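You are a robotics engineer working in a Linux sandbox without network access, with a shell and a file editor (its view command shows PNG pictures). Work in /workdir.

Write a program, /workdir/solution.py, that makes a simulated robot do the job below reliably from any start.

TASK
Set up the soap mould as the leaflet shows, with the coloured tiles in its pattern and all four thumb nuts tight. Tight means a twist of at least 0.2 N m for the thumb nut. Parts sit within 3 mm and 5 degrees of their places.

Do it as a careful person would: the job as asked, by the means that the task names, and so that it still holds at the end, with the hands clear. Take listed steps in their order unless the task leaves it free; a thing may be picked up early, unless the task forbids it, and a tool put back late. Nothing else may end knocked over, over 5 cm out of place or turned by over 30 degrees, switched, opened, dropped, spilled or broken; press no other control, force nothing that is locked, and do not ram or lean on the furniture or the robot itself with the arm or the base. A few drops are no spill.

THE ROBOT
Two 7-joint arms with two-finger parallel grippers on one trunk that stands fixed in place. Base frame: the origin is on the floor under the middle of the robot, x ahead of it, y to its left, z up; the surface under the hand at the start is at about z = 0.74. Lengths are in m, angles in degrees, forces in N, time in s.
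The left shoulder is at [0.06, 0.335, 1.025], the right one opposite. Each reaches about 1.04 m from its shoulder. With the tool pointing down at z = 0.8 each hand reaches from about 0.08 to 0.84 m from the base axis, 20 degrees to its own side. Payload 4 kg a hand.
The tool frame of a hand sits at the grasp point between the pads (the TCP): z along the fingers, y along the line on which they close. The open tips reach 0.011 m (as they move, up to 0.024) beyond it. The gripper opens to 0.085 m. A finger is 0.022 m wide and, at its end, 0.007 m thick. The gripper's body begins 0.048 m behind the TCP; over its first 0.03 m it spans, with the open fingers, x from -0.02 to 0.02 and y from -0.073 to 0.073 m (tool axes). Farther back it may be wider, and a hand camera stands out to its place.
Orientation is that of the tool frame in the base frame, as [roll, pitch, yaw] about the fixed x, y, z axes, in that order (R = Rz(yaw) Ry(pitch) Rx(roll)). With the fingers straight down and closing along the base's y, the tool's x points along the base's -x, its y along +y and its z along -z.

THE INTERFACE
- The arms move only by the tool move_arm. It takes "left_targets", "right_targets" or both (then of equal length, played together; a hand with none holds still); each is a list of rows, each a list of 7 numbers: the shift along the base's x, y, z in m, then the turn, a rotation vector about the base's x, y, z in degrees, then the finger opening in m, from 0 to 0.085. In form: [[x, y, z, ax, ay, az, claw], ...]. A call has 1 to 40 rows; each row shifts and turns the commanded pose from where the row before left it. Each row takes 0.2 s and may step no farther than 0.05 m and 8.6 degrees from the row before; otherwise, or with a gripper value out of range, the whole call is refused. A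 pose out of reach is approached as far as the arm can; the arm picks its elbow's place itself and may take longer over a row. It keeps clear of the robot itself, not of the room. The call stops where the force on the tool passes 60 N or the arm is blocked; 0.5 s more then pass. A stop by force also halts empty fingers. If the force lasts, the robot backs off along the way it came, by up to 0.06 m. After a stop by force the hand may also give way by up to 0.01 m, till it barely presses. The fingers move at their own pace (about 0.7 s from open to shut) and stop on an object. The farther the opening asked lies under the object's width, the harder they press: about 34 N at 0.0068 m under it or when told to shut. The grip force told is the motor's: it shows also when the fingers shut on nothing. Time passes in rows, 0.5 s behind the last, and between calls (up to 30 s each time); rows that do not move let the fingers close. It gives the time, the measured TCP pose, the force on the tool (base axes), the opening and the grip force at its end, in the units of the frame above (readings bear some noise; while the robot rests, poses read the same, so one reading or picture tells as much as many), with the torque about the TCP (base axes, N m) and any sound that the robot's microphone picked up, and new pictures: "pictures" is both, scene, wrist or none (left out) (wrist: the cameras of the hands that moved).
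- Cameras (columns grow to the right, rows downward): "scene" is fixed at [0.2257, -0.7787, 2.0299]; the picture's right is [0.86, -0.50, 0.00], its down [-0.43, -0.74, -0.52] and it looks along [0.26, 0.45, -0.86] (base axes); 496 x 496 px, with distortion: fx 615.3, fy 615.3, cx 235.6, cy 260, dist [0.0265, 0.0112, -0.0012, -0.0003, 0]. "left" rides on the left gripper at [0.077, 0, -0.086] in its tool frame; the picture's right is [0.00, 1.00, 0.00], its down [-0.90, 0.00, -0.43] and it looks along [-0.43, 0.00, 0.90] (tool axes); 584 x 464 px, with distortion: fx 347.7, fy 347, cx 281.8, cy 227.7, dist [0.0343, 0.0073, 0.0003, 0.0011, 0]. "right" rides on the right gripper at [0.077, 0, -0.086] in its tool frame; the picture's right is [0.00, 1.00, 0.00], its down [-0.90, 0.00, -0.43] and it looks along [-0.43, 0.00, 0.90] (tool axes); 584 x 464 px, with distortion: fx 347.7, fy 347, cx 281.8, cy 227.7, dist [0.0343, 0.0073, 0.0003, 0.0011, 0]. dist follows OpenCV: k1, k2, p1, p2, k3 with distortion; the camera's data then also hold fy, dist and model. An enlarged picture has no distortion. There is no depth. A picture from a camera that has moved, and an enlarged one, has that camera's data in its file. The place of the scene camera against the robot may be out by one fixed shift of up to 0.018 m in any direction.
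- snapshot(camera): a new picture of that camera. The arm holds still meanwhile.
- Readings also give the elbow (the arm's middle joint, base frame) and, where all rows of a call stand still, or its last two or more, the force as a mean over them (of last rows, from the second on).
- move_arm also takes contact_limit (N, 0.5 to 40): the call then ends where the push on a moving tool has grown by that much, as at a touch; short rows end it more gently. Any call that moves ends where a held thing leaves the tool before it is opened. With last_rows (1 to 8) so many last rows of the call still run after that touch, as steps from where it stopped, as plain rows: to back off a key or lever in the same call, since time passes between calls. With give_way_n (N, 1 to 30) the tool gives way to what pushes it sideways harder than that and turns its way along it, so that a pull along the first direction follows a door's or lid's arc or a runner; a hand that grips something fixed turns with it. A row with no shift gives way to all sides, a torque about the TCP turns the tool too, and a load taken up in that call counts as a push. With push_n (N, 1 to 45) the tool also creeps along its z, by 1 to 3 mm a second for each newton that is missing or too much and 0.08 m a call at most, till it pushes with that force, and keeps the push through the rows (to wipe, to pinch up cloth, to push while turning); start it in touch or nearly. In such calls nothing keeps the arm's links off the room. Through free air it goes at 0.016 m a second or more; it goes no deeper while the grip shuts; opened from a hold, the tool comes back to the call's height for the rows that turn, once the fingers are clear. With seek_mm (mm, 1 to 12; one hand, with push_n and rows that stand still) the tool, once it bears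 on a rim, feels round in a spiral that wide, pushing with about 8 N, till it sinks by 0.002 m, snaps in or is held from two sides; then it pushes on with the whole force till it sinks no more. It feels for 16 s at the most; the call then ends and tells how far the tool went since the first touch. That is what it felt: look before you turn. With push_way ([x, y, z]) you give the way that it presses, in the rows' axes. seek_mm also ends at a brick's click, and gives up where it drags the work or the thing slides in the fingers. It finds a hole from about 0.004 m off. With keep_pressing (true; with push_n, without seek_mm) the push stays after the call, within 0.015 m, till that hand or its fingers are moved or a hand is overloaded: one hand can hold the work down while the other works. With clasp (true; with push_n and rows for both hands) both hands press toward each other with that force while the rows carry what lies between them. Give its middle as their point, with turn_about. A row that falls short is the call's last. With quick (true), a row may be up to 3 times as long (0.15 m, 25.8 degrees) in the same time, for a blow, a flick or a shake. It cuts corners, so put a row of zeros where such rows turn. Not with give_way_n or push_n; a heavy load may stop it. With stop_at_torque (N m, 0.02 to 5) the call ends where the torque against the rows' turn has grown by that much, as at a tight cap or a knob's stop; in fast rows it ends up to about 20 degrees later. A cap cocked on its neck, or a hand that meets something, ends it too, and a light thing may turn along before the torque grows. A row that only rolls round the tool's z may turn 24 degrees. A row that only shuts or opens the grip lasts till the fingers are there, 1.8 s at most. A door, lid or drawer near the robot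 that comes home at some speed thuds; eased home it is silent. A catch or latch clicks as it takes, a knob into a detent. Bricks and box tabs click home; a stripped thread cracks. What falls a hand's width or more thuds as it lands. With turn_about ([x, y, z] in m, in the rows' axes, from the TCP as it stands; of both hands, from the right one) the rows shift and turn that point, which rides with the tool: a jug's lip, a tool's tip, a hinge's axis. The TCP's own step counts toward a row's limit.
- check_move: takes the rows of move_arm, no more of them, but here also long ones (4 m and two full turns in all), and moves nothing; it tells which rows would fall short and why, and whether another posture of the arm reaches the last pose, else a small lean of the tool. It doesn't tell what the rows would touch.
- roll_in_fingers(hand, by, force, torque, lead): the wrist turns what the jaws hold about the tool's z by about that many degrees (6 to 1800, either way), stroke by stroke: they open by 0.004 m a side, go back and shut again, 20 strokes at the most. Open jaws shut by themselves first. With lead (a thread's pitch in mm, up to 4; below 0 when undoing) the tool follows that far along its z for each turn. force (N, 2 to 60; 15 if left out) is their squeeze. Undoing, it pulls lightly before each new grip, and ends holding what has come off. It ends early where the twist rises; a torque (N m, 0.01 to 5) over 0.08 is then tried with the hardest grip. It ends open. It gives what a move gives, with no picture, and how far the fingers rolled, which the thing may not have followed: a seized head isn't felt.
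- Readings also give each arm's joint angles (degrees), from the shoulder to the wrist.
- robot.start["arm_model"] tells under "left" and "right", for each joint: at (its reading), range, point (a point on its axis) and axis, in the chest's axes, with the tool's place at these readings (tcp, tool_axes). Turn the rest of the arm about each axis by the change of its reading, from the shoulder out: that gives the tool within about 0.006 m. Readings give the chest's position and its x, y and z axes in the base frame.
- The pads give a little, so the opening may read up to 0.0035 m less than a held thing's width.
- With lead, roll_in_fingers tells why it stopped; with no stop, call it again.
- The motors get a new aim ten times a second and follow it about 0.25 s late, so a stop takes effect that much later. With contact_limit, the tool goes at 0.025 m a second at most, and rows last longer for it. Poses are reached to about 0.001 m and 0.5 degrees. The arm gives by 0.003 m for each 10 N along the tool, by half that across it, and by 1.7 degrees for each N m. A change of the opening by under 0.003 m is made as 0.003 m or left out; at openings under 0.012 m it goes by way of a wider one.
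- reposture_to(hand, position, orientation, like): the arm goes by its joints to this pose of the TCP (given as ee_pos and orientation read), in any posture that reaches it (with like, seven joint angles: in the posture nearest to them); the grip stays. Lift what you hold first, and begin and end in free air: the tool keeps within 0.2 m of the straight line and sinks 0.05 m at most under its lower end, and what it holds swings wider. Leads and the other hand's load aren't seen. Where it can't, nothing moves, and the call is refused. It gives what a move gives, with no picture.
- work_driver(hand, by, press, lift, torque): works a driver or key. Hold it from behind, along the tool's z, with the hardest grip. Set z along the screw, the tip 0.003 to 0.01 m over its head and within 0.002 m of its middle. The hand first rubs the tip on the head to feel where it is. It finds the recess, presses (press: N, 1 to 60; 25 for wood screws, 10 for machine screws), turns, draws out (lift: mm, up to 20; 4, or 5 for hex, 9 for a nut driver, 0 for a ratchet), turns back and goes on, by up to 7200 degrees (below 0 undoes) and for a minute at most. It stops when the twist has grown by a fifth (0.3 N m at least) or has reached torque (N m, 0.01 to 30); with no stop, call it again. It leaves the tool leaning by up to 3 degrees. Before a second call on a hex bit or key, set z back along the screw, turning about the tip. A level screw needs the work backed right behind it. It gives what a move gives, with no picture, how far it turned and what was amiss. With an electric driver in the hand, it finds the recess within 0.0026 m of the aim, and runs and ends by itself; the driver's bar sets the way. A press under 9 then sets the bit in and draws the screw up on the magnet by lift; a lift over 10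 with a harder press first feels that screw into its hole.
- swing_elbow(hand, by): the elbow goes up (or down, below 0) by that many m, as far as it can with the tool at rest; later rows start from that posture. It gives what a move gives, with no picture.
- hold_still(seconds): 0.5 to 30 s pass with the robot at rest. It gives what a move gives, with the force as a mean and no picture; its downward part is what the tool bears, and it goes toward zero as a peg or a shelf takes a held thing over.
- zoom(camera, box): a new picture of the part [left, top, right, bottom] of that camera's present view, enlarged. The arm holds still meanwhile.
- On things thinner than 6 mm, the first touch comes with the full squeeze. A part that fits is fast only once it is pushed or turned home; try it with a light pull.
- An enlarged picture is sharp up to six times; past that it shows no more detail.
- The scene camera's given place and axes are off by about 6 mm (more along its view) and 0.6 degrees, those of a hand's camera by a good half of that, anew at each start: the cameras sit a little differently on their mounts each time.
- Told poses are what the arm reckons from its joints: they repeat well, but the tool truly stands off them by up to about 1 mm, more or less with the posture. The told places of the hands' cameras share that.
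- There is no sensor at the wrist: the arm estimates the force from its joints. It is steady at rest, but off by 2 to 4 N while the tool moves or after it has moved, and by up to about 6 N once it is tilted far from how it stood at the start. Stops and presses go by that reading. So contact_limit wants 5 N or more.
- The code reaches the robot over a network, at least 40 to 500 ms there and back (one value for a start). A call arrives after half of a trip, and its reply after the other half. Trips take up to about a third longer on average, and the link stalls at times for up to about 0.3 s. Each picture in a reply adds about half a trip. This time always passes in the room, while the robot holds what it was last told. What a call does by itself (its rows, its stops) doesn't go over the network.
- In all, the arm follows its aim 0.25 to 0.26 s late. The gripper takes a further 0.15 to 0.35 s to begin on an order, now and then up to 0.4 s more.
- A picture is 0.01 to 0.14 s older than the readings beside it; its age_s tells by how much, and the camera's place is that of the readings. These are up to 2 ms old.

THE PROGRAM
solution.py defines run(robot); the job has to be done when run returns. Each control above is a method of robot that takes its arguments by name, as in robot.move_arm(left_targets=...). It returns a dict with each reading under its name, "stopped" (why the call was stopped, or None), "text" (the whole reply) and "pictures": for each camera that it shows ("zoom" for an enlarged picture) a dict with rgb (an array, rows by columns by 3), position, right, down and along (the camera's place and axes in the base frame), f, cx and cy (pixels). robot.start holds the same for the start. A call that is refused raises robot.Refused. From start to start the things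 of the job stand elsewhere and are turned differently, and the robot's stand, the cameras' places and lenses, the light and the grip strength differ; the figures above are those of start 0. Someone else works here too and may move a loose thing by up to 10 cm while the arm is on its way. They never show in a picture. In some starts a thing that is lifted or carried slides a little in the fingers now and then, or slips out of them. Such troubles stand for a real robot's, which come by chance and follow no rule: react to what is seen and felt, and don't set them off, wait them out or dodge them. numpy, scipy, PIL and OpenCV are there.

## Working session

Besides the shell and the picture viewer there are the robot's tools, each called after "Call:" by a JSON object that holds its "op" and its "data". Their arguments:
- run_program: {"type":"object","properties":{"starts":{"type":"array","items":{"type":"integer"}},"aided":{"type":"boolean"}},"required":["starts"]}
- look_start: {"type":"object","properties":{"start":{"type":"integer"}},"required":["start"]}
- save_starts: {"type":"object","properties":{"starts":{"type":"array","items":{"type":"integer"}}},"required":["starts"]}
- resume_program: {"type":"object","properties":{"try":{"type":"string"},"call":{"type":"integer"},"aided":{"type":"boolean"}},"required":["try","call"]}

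Start 0 reads:
time_s: 0.0
left_ee_pos: [0.5162, 0.1691, 1.0115]
left_orientation: [180.0, 0.0, 180.0]
left_contact_force: [0.0, 0.0, 0.0]
left_ft_torque: [0.0, 0.0, 0.0]
left_grip_width: 0.0851
left_grip_force: 0.0
left_joint angles: [2.6, 28.1, -26.9, 79.3, 12.7, 75.6, 150.0]
left_elbow: [0.256, 0.3269, 1.397]
right_ee_pos: [0.4485, -0.3065, 1.0356]
right_orientation: [179.9, 0.0, 180.0]
right_contact_force: [0.0, 0.0, 0.0]
right_ft_torque: [0.0, 0.0, 0.0]
right_grip_width: 0.0851
right_grip_force: 0.1
right_joint angles: [-47.5, 38.7, -89.2, 93.1, 38.7, 87.0, 136.2]
right_elbow: [0.225, -0.5277, 1.3571]
chest position: [-0.0, -0.0001, 1.025]
chest axes: [[1.0, -0.0002, 0.0], [0.0002, 1.0, 0.0], [0.0, 0.0, 1.0]]
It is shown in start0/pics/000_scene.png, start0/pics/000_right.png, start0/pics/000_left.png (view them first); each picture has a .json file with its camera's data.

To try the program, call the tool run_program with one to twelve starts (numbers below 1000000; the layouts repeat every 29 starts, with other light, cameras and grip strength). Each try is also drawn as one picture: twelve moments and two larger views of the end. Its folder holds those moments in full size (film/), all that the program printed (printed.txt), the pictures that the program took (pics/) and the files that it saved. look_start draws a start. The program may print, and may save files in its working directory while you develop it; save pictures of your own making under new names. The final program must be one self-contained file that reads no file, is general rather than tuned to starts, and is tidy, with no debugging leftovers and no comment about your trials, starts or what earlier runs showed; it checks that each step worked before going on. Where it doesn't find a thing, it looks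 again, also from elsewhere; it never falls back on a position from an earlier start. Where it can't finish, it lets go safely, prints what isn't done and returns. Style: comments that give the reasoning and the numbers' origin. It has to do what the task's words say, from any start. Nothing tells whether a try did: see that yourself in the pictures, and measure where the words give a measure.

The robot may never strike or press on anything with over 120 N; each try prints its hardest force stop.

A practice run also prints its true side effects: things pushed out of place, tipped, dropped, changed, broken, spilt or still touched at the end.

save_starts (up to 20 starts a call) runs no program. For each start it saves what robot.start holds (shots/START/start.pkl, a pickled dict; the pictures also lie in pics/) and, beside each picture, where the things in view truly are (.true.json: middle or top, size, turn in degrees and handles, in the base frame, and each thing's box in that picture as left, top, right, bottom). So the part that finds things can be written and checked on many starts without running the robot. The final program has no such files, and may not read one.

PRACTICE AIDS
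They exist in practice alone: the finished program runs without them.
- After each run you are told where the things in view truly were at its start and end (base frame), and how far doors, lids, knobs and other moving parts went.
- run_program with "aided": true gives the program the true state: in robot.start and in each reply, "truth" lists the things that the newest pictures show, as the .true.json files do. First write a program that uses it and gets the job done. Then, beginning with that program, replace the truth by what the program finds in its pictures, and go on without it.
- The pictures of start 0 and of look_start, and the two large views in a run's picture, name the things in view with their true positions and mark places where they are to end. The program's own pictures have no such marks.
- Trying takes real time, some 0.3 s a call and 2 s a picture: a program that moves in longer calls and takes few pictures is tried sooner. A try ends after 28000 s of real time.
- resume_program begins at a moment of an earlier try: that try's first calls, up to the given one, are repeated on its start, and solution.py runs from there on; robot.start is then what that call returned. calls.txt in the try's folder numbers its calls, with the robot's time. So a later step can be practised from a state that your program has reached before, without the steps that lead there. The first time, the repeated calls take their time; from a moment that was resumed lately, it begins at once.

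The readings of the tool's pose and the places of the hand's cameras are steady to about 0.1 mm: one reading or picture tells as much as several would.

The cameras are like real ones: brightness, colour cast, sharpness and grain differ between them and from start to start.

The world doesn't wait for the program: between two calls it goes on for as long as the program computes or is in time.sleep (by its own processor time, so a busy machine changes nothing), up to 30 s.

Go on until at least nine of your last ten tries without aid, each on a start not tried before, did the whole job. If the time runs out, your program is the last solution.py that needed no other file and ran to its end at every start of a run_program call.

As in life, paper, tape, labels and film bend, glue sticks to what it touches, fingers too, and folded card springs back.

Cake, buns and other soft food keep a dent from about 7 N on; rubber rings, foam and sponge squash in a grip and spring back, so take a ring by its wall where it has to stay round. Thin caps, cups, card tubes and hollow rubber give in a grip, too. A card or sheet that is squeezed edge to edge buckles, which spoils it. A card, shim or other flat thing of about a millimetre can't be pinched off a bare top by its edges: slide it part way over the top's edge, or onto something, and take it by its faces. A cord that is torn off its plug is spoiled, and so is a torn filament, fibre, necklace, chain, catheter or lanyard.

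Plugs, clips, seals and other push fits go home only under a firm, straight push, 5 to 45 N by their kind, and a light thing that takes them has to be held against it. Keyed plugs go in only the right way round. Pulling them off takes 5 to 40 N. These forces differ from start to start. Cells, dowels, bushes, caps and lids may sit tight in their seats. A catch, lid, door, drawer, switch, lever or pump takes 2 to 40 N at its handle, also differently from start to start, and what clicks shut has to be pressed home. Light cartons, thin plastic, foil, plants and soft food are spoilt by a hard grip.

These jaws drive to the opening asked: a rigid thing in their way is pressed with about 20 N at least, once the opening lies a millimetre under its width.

```bash
cd /workdir; ls -laR . | head -50; cat start0/pics/*.json; nproc; free -g; python3 -c "import cv2, scipy, numpy; print(cv2.__version__, scipy.__version__, numpy.__version__)"
```

```text
.:
total 16
drwxr-xr-x  4 agent agent 4096 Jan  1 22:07 .
drwxr-xr-x 22 root  root  4096 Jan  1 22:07 ..
drwxr-xr-x  2 agent agent 4096 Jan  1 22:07 pics
drwxr-xr-x  3 agent agent 4096 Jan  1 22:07 start0

./pics:
total 8
drwxr-xr-x 2 agent agent 4096 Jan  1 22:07 .
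drwxr-xr-x 4 agent agent 4096 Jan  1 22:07 ..

./start0:
total 12
drwxr-xr-x 3 agent agent 4096 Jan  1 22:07 .
drwxr-xr-x 4 agent agent 4096 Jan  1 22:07 ..
drwxr-xr-x 2 agent agent 4096 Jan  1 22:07 pics

./start0/pics:
total 1016
drwxr-xr-x 2 agent agent   4096 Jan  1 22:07 .
drwxr-xr-x 3 agent agent   4096 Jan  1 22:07 ..
-rw-r--r-- 1 agent agent    272 Jan  1  1970 000_left.json
-rw-r--r-- 1 agent agent 386989 Jan  1  1970 000_left.png
-rw-r--r-- 1 agent agent    273 Jan  1  1970 000_right.json
-rw-r--r-- 1 agent agent 303889 Jan  1  1970 000_right.png
-rw-r--r-- 1 agent agent    278 Jan  1  1970 000_scene.json
-rw-r--r-- 1 agent agent 323186 Jan  1  1970 000_scene.png
{"position": [0.4418, 0.1684, 1.0981], "right": [-0.0006, 1.0, 0.0011], "down": [0.9025, 0.0001, 0.4308], "along": [0.4308, 0.0012, -0.9025], "f": 347.7, "cx": 281.8, "cy": 227.7, "fy": 347.0, "dist": [0.0343, 0.0073, 0.0003, 0.0011, 0], "model": "radial", "age_s": 0.036}{"position": [0.3711, -0.3064, 1.122], "right": [-0.0005, 1.0, 0.0017], "down": [0.9025, -0.0003, 0.4307], "along": [0.4307, 0.0017, -0.9025], "f": 347.7, "cx": 281.8, "cy": 227.7, "fy": 347.0, "dist": [0.0343, 0.0073, 0.0003, 0.0011, 0], "model": "radial", "age_s": 0.025}{"position": [0.2257, -0.7787, 2.0299], "right": [0.8633, -0.5047, 0.0], "down": [-0.4318, -0.7386, -0.5177], "along": [0.2613, 0.4469, -0.8555], "f": 615.3, "cx": 235.6, "cy": 260.0, "fy": 615.3, "dist": [0.0265, 0.0112, -0.0012, -0.0003, 0], "model": "radial", "age_s": 0.021}2
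               total        used        free      shared  buff/cache   available
Mem:               3           0           3           0           0           3
Swap:              0           0           0
4.12.0 1.16.1 2.3.5
```

View /workdir/start0/pics/000_scene.png

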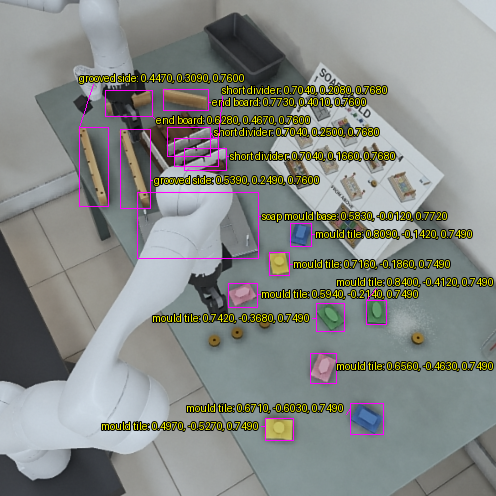

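View /workdir/start0/pics/000_right.png

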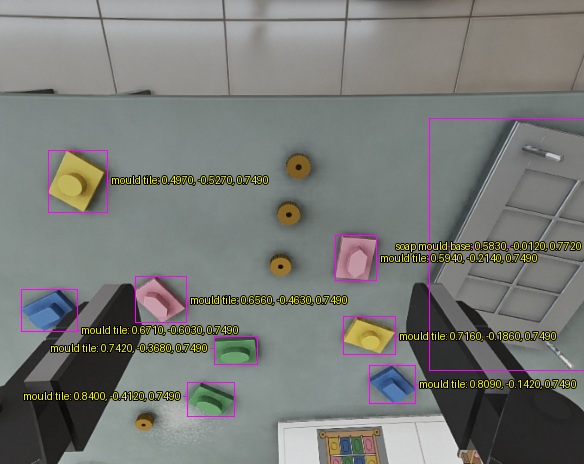

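View /workdir/start0/pics/000_left.png

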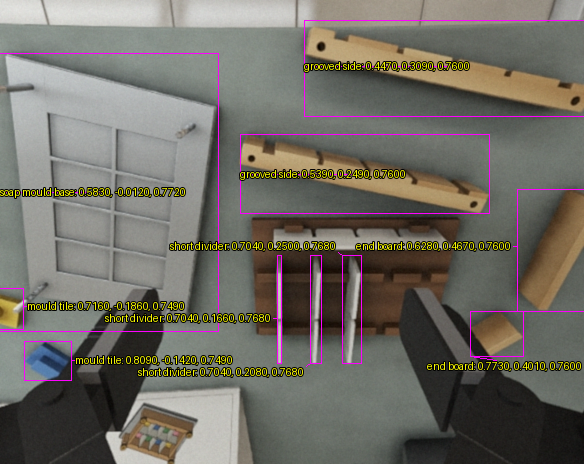

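Call:
{"op": "save_starts", "data": {"starts": [0,1,2,3,4,5,6,7,8,9,10,11,12,13,14,15,16,17,18,19]}}

```text
shots/0: start.pkl, pics/000_scene.true.json, pics/000_right.true.json, pics/000_left.true.json
shots/1: start.pkl, pics/000_scene.true.json, pics/000_right.true.json, pics/000_left.true.json
shots/2: start.pkl, pics/000_scene.true.json, pics/000_right.true.json, pics/000_left.true.json
shots/3: start.pkl, pics/000_scene.true.json, pics/000_right.true.json, pics/000_left.true.json
shots/4: start.pkl, pics/000_scene.true.json, pics/000_right.true.json, pics/000_left.true.json
shots/5: start.pkl, pics/000_scene.true.json, pics/000_right.true.json, pics/000_left.true.json
shots/6: start.pkl, pics/000_scene.true.json, pics/000_right.true.json, pics/000_left.true.json
shots/7: start.pkl, pics/000_scene.true.json, pics/000_right.true.json, pics/000_left.true.json
shots/8: start.pkl, pics/000_scene.true.json, pics/000_right.true.json, pics/000_left.true.json
shots/9: start.pkl, pics/000_scene.true.json, pics/000_right.true.json, pics/000_left.true.json
shots/10: start.pkl, pics/000_scene.true.json, pics/000_right.true.json, pics/000_left.true.json
shots/11: start.pkl, pics/000_scene.true.json, pics/000_right.true.json, pics/000_left.true.json
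shots/12: start.pkl, pics/000_scene.true.json, pics/000_right.true.json, pics/000_left.true.json
shots/13: start.pkl, pics/000_scene.true.json, pics/000_right.true.json, pics/000_left.true.json
shots/14: start.pkl, pics/000_scene.true.json, pics/000_right.true.json, pics/000_left.true.json
shots/15: start.pkl, pics/000_scene.true.json, pics/000_right.true.json, pics/000_left.true.json
shots/16: start.pkl, pics/000_scene.true.json, pics/000_right.true.json, pics/000_left.true.json
shots/17: start.pkl, pics/000_scene.true.json, pics/000_right.true.json, pics/000_left.true.json
shots/18: start.pkl, pics/000_scene.true.json, pics/000_right.true.json, pics/000_left.true.json
shots/19: start.pkl, pics/000_scene.true.json, pics/000_right.true.json, pics/000_left.true.json
```

```bash
cd /workdir; ls -R shots/0; for c in scene left right; do cat shots/0/pics/000_$c.true.json; echo; done; python3 -c "
import pickle
d=pickle.load(open('shots/0/start.pkl','rb'))
for k,v in d.items():
    if k!='pictures': print(k,':',v)
    else:
        for c,p in v.items(): print(c,{a:(b if a!='rgb' else b.shape) for a,b in p.items()})
"
```

```text
shots/0:
pics
start.pkl

shots/0/pics:
000_left.json
000_left.png
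000_left.true.json
000_right.json
000_right.png
000_right.true.json
000_scene.json
000_scene.png
000_scene.true.json
{"time_s": 0.0, "things": [{"name": "soap mould base", "centre": [0.583, -0.012, 0.772], "size": [0.264, 0.184, 0.065], "yaw": 167.0, "tilt": 0, "foot_top_z": [0.74, 0.805], "box": [137, 192, 258, 258]}, {"name": "mould tile", "centre": [0.497, -0.527, 0.749], "size": [0.04, 0.056, 0.019], "yaw": 55.0, "tilt": 0, "foot_top_z": [0.74, 0.759], "box": [265, 418, 293, 440]}, {"name": "mould tile", "centre": [0.671, -0.603, 0.749], "size": [0.04, 0.056, 0.019], "yaw": -153.0, "tilt": 0, "foot_top_z": [0.74, 0.759], "box": [350, 403, 383, 434]}, {"name": "mould tile", "centre": [0.742, -0.368, 0.749], "size": [0.04, 0.056, 0.019], "yaw": -177.0, "tilt": 0, "foot_top_z": [0.74, 0.759], "box": [316, 303, 344, 331]}, {"name": "mould tile", "centre": [0.656, -0.463, 0.749], "size": [0.04, 0.056, 0.019], "yaw": -55.0, "tilt": 0, "foot_top_z": [0.74, 0.759], "box": [310, 353, 336, 383]}, {"name": "mould tile", "centre": [0.594, -0.214, 0.749], "size": [0.04, 0.056, 0.019], "yaw": -95.0, "tilt": 0, "foot_top_z": [0.74, 0.759], "box": [228, 283, 257, 307]}, {"name": "mould tile", "centre": [0.84, -0.412, 0.749], "size": [0.04, 0.056, 0.019], "yaw": -33.0, "tilt": 0, "foot_top_z": [0.74, 0.759], "box": [366, 300, 386, 324]}, {"name": "mould tile", "centre": [0.809, -0.142, 0.749], "size": [0.04, 0.056, 0.019], "yaw": 132.0, "tilt": 0, "foot_top_z": [0.74, 0.759], "box": [290, 223, 311, 246]}, {"name": "mould tile", "centre": [0.716, -0.186, 0.749], "size": [0.04, 0.056, 0.019], "yaw": 157.0, "tilt": 0, "foot_top_z": [0.74, 0.759], "box": [269, 252, 289, 275]}, {"name": "grooved side", "centre": [0.539, 0.249, 0.76], "size": [0.24, 0.02, 0.04], "yaw": -102.0, "tilt": 0, "foot_top_z":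 [0.74, 0.78], "box": [120, 129, 150, 208]}, {"name": "grooved side", "centre": [0.447, 0.309, 0.76], "size": [0.24, 0.02, 0.04], "yaw": -102.0, "tilt": 0, "foot_top_z": [0.74, 0.78], "box": [79, 127, 108, 206]}, {"name": "end board", "centre": [0.773, 0.401, 0.76], "size": [0.01, 0.129, 0.04], "yaw": 45.0, "tilt": 0, "foot_top_z": [0.74, 0.78], "box": [163, 89, 208, 110]}, {"name": "end board", "centre": [0.628, 0.467, 0.76], "size": [0.01, 0.129, 0.04], "yaw": -97.0, "tilt": 0, "foot_top_z": [0.74, 0.78], "box": [105, 90, 152, 116]}, {"name": "short divider", "centre": [0.704, 0.25, 0.768], "size": [0.129, 0.004, 0.04], "yaw": 0.0, "tilt": 0, "foot_top_z": [0.748, 0.788], "box": [167, 127, 210, 156]}, {"name": "short divider", "centre": [0.704, 0.208, 0.768], "size": [0.129, 0.004, 0.04], "yaw": 0.0, "tilt": 0, "foot_top_z": [0.748, 0.788], "box": [174, 138, 218, 166]}, {"name": "short divider", "centre": [0.704, 0.166, 0.768], "size": [0.129, 0.004, 0.04], "yaw": 0.0, "tilt": 0, "foot_top_z": [0.748, 0.788], "box": [184, 148, 226, 170]}]}
{"time_s": 0.0, "things": [{"name": "soap mould base", "centre": [0.583, -0.012, 0.772], "size": [0.264, 0.184, 0.065], "yaw": 167.0, "tilt": 0, "foot_top_z": [0.74, 0.805], "box": [-16, 53, 218, 331]}, {"name": "mould tile", "centre": [0.497, -0.527, 0.749], "size": [0.04, 0.056, 0.019], "yaw": 55.0, "tilt": 0, "foot_top_z": [0.74, 0.759]}, {"name": "mould tile", "centre": [0.671, -0.603, 0.749], "size": [0.04, 0.056, 0.019], "yaw": -153.0, "tilt": 0, "foot_top_z": [0.74, 0.759]}, {"name": "mould tile", "centre": [0.742, -0.368, 0.749], "size": [0.04, 0.056, 0.019], "yaw": -177.0, "tilt": 0, "foot_top_z": [0.74, 0.759]}, {"name": "mould tile", "centre": [0.656, -0.463, 0.749], "size": [0.04, 0.056, 0.019], "yaw": -55.0, "tilt": 0, "foot_top_z":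 [0.74, 0.759]}, {"name": "mould tile", "centre": [0.594, -0.214, 0.749], "size": [0.04, 0.056, 0.019], "yaw": -95.0, "tilt": 0, "foot_top_z": [0.74, 0.759]}, {"name": "mould tile", "centre": [0.84, -0.412, 0.749], "size": [0.04, 0.056, 0.019], "yaw": -33.0, "tilt": 0, "foot_top_z": [0.74, 0.759]}, {"name": "mould tile", "centre": [0.809, -0.142, 0.749], "size": [0.04, 0.056, 0.019], "yaw": 132.0, "tilt": 0, "foot_top_z": [0.74, 0.759], "box": [24, 341, 71, 380]}, {"name": "mould tile", "centre": [0.716, -0.186, 0.749], "size": [0.04, 0.056, 0.019], "yaw": 157.0, "tilt": 0, "foot_top_z": [0.74, 0.759], "box": [-22, 288, 23, 329]}, {"name": "grooved side", "centre": [0.539, 0.249, 0.76], "size": [0.24, 0.02, 0.04], "yaw": -102.0, "tilt": 0, "foot_top_z": [0.74, 0.78], "box": [240, 134, 489, 213]}, {"name": "grooved side", "centre": [0.447, 0.309, 0.76], "size": [0.24, 0.02, 0.04], "yaw": -102.0, "tilt": 0, "foot_top_z": [0.74, 0.78], "box": [304, 20, 591, 116]}, {"name": "end board", "centre": [0.773, 0.401, 0.76], "size": [0.01, 0.129, 0.04], "yaw": 45.0, "tilt": 0, "foot_top_z": [0.74, 0.78], "box": [470, 311, 523, 356]}, {"name": "end board", "centre": [0.628, 0.467, 0.76], "size": [0.01, 0.129, 0.04], "yaw": -97.0, "tilt": 0, "foot_top_z": [0.74, 0.78], "box": [517, 189, 587, 311]}, {"name": "short divider", "centre": [0.704, 0.25, 0.768], "size": [0.129, 0.004, 0.04], "yaw": 0.0, "tilt": 0, "foot_top_z": [0.748, 0.788], "box": [342, 255, 361, 363]}, {"name": "short divider", "centre": [0.704, 0.208, 0.768], "size": [0.129, 0.004, 0.04], "yaw": 0.0, "tilt": 0, "foot_top_z": [0.748, 0.788], "box": [310, 255, 321, 363]}, {"name": "short divider", "centre": [0.704, 0.166, 0.768], "size": [0.129, 0.004, 0.04], "yaw": 0.0, "tilt": 0, "foot_top_z": [0.748, 0.788], "box": [277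, 255, 281, 363]}]}
{"time_s": 0.0, "things": [{"name": "soap mould base", "centre": [0.583, -0.012, 0.772], "size": [0.264, 0.184, 0.065], "yaw": 167.0, "tilt": 0, "foot_top_z": [0.74, 0.805], "box": [429, 118, 589, 370]}, {"name": "mould tile", "centre": [0.497, -0.527, 0.749], "size": [0.04, 0.056, 0.019], "yaw": 55.0, "tilt": 0, "foot_top_z": [0.74, 0.759], "box": [48, 150, 107, 212]}, {"name": "mould tile", "centre": [0.671, -0.603, 0.749], "size": [0.04, 0.056, 0.019], "yaw": -153.0, "tilt": 0, "foot_top_z": [0.74, 0.759], "box": [21, 289, 77, 331]}, {"name": "mould tile", "centre": [0.742, -0.368, 0.749], "size": [0.04, 0.056, 0.019], "yaw": -177.0, "tilt": 0, "foot_top_z": [0.74, 0.759], "box": [214, 336, 257, 364]}, {"name": "mould tile", "centre": [0.656, -0.463, 0.749], "size": [0.04, 0.056, 0.019], "yaw": -55.0, "tilt": 0, "foot_top_z": [0.74, 0.759], "box": [135, 276, 186, 322]}, {"name": "mould tile", "centre": [0.594, -0.214, 0.749], "size": [0.04, 0.056, 0.019], "yaw": -95.0, "tilt": 0, "foot_top_z": [0.74, 0.759], "box": [335, 235, 376, 280]}, {"name": "mould tile", "centre": [0.84, -0.412, 0.749], "size": [0.04, 0.056, 0.019], "yaw": -33.0, "tilt": 0, "foot_top_z": [0.74, 0.759], "box": [187, 382, 234, 416]}, {"name": "mould tile", "centre": [0.809, -0.142, 0.749], "size": [0.04, 0.056, 0.019], "yaw": 132.0, "tilt": 0, "foot_top_z": [0.74, 0.759], "box": [369, 365, 415, 403]}, {"name": "mould tile", "centre": [0.716, -0.186, 0.749], "size": [0.04, 0.056, 0.019], "yaw": 157.0, "tilt": 0, "foot_top_z": [0.74, 0.759], "box": [343, 316, 395, 354]}, {"name": "grooved side", "centre": [0.539, 0.249, 0.76], "size": [0.24, 0.02, 0.04], "yaw": -102.0, "tilt": 0, "foot_top_z": [0.74, 0.78]}, {"name": "grooved side", "centre": [0.447, 0.309, 0.76], "size": [0.24,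 0.02, 0.04], "yaw": -102.0, "tilt": 0, "foot_top_z": [0.74, 0.78]}, {"name": "end board", "centre": [0.773, 0.401, 0.76], "size": [0.01, 0.129, 0.04], "yaw": 45.0, "tilt": 0, "foot_top_z": [0.74, 0.78]}, {"name": "end board", "centre": [0.628, 0.467, 0.76], "size": [0.01, 0.129, 0.04], "yaw": -97.0, "tilt": 0, "foot_top_z": [0.74, 0.78]}, {"name": "short divider", "centre": [0.704, 0.25, 0.768], "size": [0.129, 0.004, 0.04], "yaw": 0.0, "tilt": 0, "foot_top_z": [0.748, 0.788]}, {"name": "short divider", "centre": [0.704, 0.208, 0.768], "size": [0.129, 0.004, 0.04], "yaw": 0.0, "tilt": 0, "foot_top_z": [0.748, 0.788]}, {"name": "short divider", "centre": [0.704, 0.166, 0.768], "size": [0.129, 0.004, 0.04], "yaw": 0.0, "tilt": 0, "foot_top_z": [0.748, 0.788]}]}
stopped : None
text : time_s: 0.0
left_ee_pos: [0.5162, 0.1691, 1.0115]
left_orientation: [180.0, 0.0, 180.0]
left_contact_force: [0.0, 0.0, 0.0]
left_ft_torque: [0.0, 0.0, 0.0]
left_grip_width: 0.0851
left_grip_force: 0.0
left_joint angles: [2.6, 28.1, -26.9, 79.3, 12.7, 75.6, 150.0]
left_elbow: [0.256, 0.3269, 1.397]
right_ee_pos: [0.4485, -0.3065, 1.0356]
right_orientation: [179.9, 0.0, 180.0]
right_contact_force: [0.0, 0.0, 0.0]
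right_ft_torque: [0.0, 0.0, 0.0]
right_grip_width: 0.0851
right_grip_force: 0.1
right_joint angles: [-47.5, 38.7, -89.2, 93.1, 38.7, 87.0, 136.2]
right_elbow: [0.225, -0.5277, 1.3571]
chest position: [-0.0, -0.0001, 1.025]
chest axes: [[1.0, -0.0002, 0.0], [0.0002, 1.0, 0.0], [0.0, 0.0, 1.0]]
time_s : 0.0
left_ee_pos : [0.5162, 0.1691, 1.0115]
left_orientation : [180.0, 0.0, 180.0]
left_contact_force : [0.0, 0.0, 0.0]
left_ft_torque : [0.0, 0.0, 0.0]
left_grip_width : 0.0851
left_grip_force : 0.0
left_joint angles : [2.6, 28.1, -26.9, 79.3, 12.7, 75.6, 150.0]
left_elbow : [0.256, 0.3269, 1.397]
right_ee_pos : [0.4485, -0.3065, 1.0356]
right_orientation : [179.9, 0.0, 180.0]
right_contact_force : [0.0, 0.0, 0.0]
right_ft_torque : [0.0, 0.0, 0.0]
right_grip_width : 0.0851
right_grip_force : 0.1
right_joint angles : [-47.5, 38.7, -89.2, 93.1, 38.7, 87.0, 136.2]
right_elbow : [0.225, -0.5277, 1.3571]
chest position : [-0.0, -0.0001, 1.025]
chest axes : [[1.0, -0.0002, 0.0], [0.0002, 1.0, 0.0], [0.0, 0.0, 1.0]]
scene {'position': array([ 0.2257, -0.7787,  2.0299]), 'right': array([ 0.8633, -0.5047,  0.    ]), 'down': array([-0.4318, -0.7386, -0.5177]), 'along': array([ 0.2613,  0.4469, -0.8555]), 'f': 615.3, 'cx': 235.6, 'cy': 260.0, 'fy': 615.3, 'dist': array([ 0.0265,  0.0112, -0.0012, -0.0003,  0.    ]), 'model': 'radial', 'age_s': 0.021, 'rgb': (496, 496, 3)}
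right {'position': array([ 0.3711, -0.3064,  1.122 ]), 'right': array([-5.0e-04,  1.0e+00,  1.7e-03]), 'down': array([ 9.025e-01, -3.000e-04,  4.307e-01]), 'along': array([ 0.4307,  0.0017, -0.9025]), 'f': 347.7, 'cx': 281.8, 'cy': 227.7, 'fy': 347.0, 'dist': array([0.0343, 0.0073, 0.0003, 0.0011, 0.    ]), 'model': 'radial', 'age_s': 0.025, 'rgb': (464, 584, 3)}
left {'position': array([0.4418, 0.1684, 1.0981]), 'right': array([-6.0e-04,  1.0e+00,  1.1e-03]), 'down': array([9.025e-01, 1.000e-04, 4.308e-01]), 'along': array([ 0.4308,  0.0012, -0.9025]), 'f': 347.7, 'cx': 281.8, 'cy': 227.7, 'fy': 347.0, 'dist': array([0.0343, 0.0073, 0.0003, 0.0011, 0.    ]), 'model': 'radial', 'age_s': 0.036, 'rgb': (464, 584, 3)}
arm_model : {'left': {'at': [2.61, 28.07, -26.95, 79.29, 12.72, 75.62, 150.04], 'range': [[-175.0, 175.0], [-126.0, 126.0], [-175.0, 175.0], [2.0, 145.0], [-175.0, 175.0], [-117.0, 117.0], [-175.0, 175.0]], 'point': [[0.06, 0.33, -0.1284], [0.0602, 0.3354, 0.0], [0.1594, 0.3372, 0.1856], [0.2555, 0.3272, 0.3726], [0.4276, 0.2207, 0.3223], [0.5164, 0.1693, 0.296], [0.5163, 0.1691, 0.1285]], 'axis': [[0.0, 0.0, -1.0], [0.0455, 0.999, 0.0], [0.47, -0.0214, 0.8824], [0.4401, 0.8723, -0.2132], [0.8391, -0.484, -0.2482], [0.4997, 0.8662, 0.0001], [0.0002, 0.0, -1.0]], 'slides': [False, False, False, False, False, False, False], 'tcp': [0.5164, 0.1691, -0.0135], 'tool_axes': [[-1.0, 0.0004, -0.0002], [0.0004, 1.0, 0.0], [0.0002, 0.0, -1.0]]}, 'right': {'at': [-47.52, 38.66, -89.17, 93.12, 38.68, 87.0, 136.18], 'range': [[-175.0, 175.0], [-126.0, 126.0], [-175.0, 175.0], [2.0, 145.0], [-175.0, 175.0], [-117.0, 117.0], [-175.0, 175.0]], 'point': [[0.06, -0.33, -0.1284], [0.056, -0.3336, 0.0], [0.1401, -0.4349, 0.1643], [0.2255, -0.528, 0.3326], [0.3725, -0.3803, 0.3258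], [0.4488, -0.3069, 0.3203], [0.4487, -0.3067, 0.1529]], 'axis': [[0.0, 0.0, 1.0], [0.7375, 0.6753, 0.0], [-0.4218, 0.4607, -0.7809], [-0.5167, 0.5856, 0.6246], [-0.721, -0.6911, 0.0516], [-0.692, 0.7219, 0.0005], [-0.0002, -0.0009, 1.0]], 'slides': [False, False, False, False, False, False, False], 'tcp': [0.4487, -0.3065, 0.0108], 'tool_axes': [[-1.0, 0.0005, -0.0002], [0.0005, 1.0, 0.0009], [0.0002, 0.0009, -1.0]]}}
```

Call:
{"op": "save_starts", "data": {"starts": [20,21,22,23,24,25,26,27,28]}}

```text
shots/20: start.pkl, pics/000_scene.true.json, pics/000_right.true.json, pics/000_left.true.json
shots/21: start.pkl, pics/000_scene.true.json, pics/000_right.true.json, pics/000_left.true.json
shots/22: start.pkl, pics/000_scene.true.json, pics/000_right.true.json, pics/000_left.true.json
shots/23: start.pkl, pics/000_scene.true.json, pics/000_right.true.json, pics/000_left.true.json
shots/24: start.pkl, pics/000_scene.true.json, pics/000_right.true.json, pics/000_left.true.json
shots/25: start.pkl, pics/000_scene.true.json, pics/000_right.true.json, pics/000_left.true.json
shots/26: start.pkl, pics/000_scene.true.json, pics/000_right.true.json, pics/000_left.true.json
shots/27: start.pkl, pics/000_scene.true.json, pics/000_right.true.json, pics/000_left.true.json
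shots/28: start.pkl, pics/000_scene.true.json, pics/000_right.true.json, pics/000_left.true.json
```

```bash
cd /workdir; mkdir -p dev/v; cat > dev/mont.py <<'E'
import sys, numpy as np
from PIL import Image, ImageDraw
def mont(files, out, cols=3, labels=None, scale=1):
    ims=[Image.open(f).convert('RGB') if isinstance(f,str) else Image.fromarray(f) for f in files]
    if scale!=1: ims=[i.resize((int(i.width*scale),int(i.height*scale)),Image.LANCZOS) for i in ims]
    w=max(i.width for i in ims); h=max(i.height for i in ims)
    rows=(len(ims)+cols-1)//cols
    M=Image.new('RGB',(w*cols,h*rows))
    d=ImageDraw.Draw(M)
    for k,i in enumerate(ims):
        M.paste(i,((k%cols)*w,(k//cols)*h))
        if labels: d.text(((k%cols)*w+4,(k//cols)*h+4),str(labels[k]),fill=(255,0,0))
    M.save(out)
if __name__=='__main__':
    out=sys.argv[1]; cols=int(sys.argv[2]); sc=float(sys.argv[3]); fs=sys.argv[4:]
    mont(fs,out,cols,[f.split('/')[-1] if 'shots' not in f else f for f in fs],sc)
E
python3 dev/mont.py dev/v/a.png 4 1 $(for i in 0 1 2 3 4 5 6 7 8 9 10 11; do echo shots/$i/pics/000_scene.png; done)
python3 dev/mont.py dev/v/b.png 4 1 $(for i in 12 13 14 15 16 17 18 19 20 21 22 23; do echo shots/$i/pics/000_scene.png; done)
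```

```text
(no output)
```

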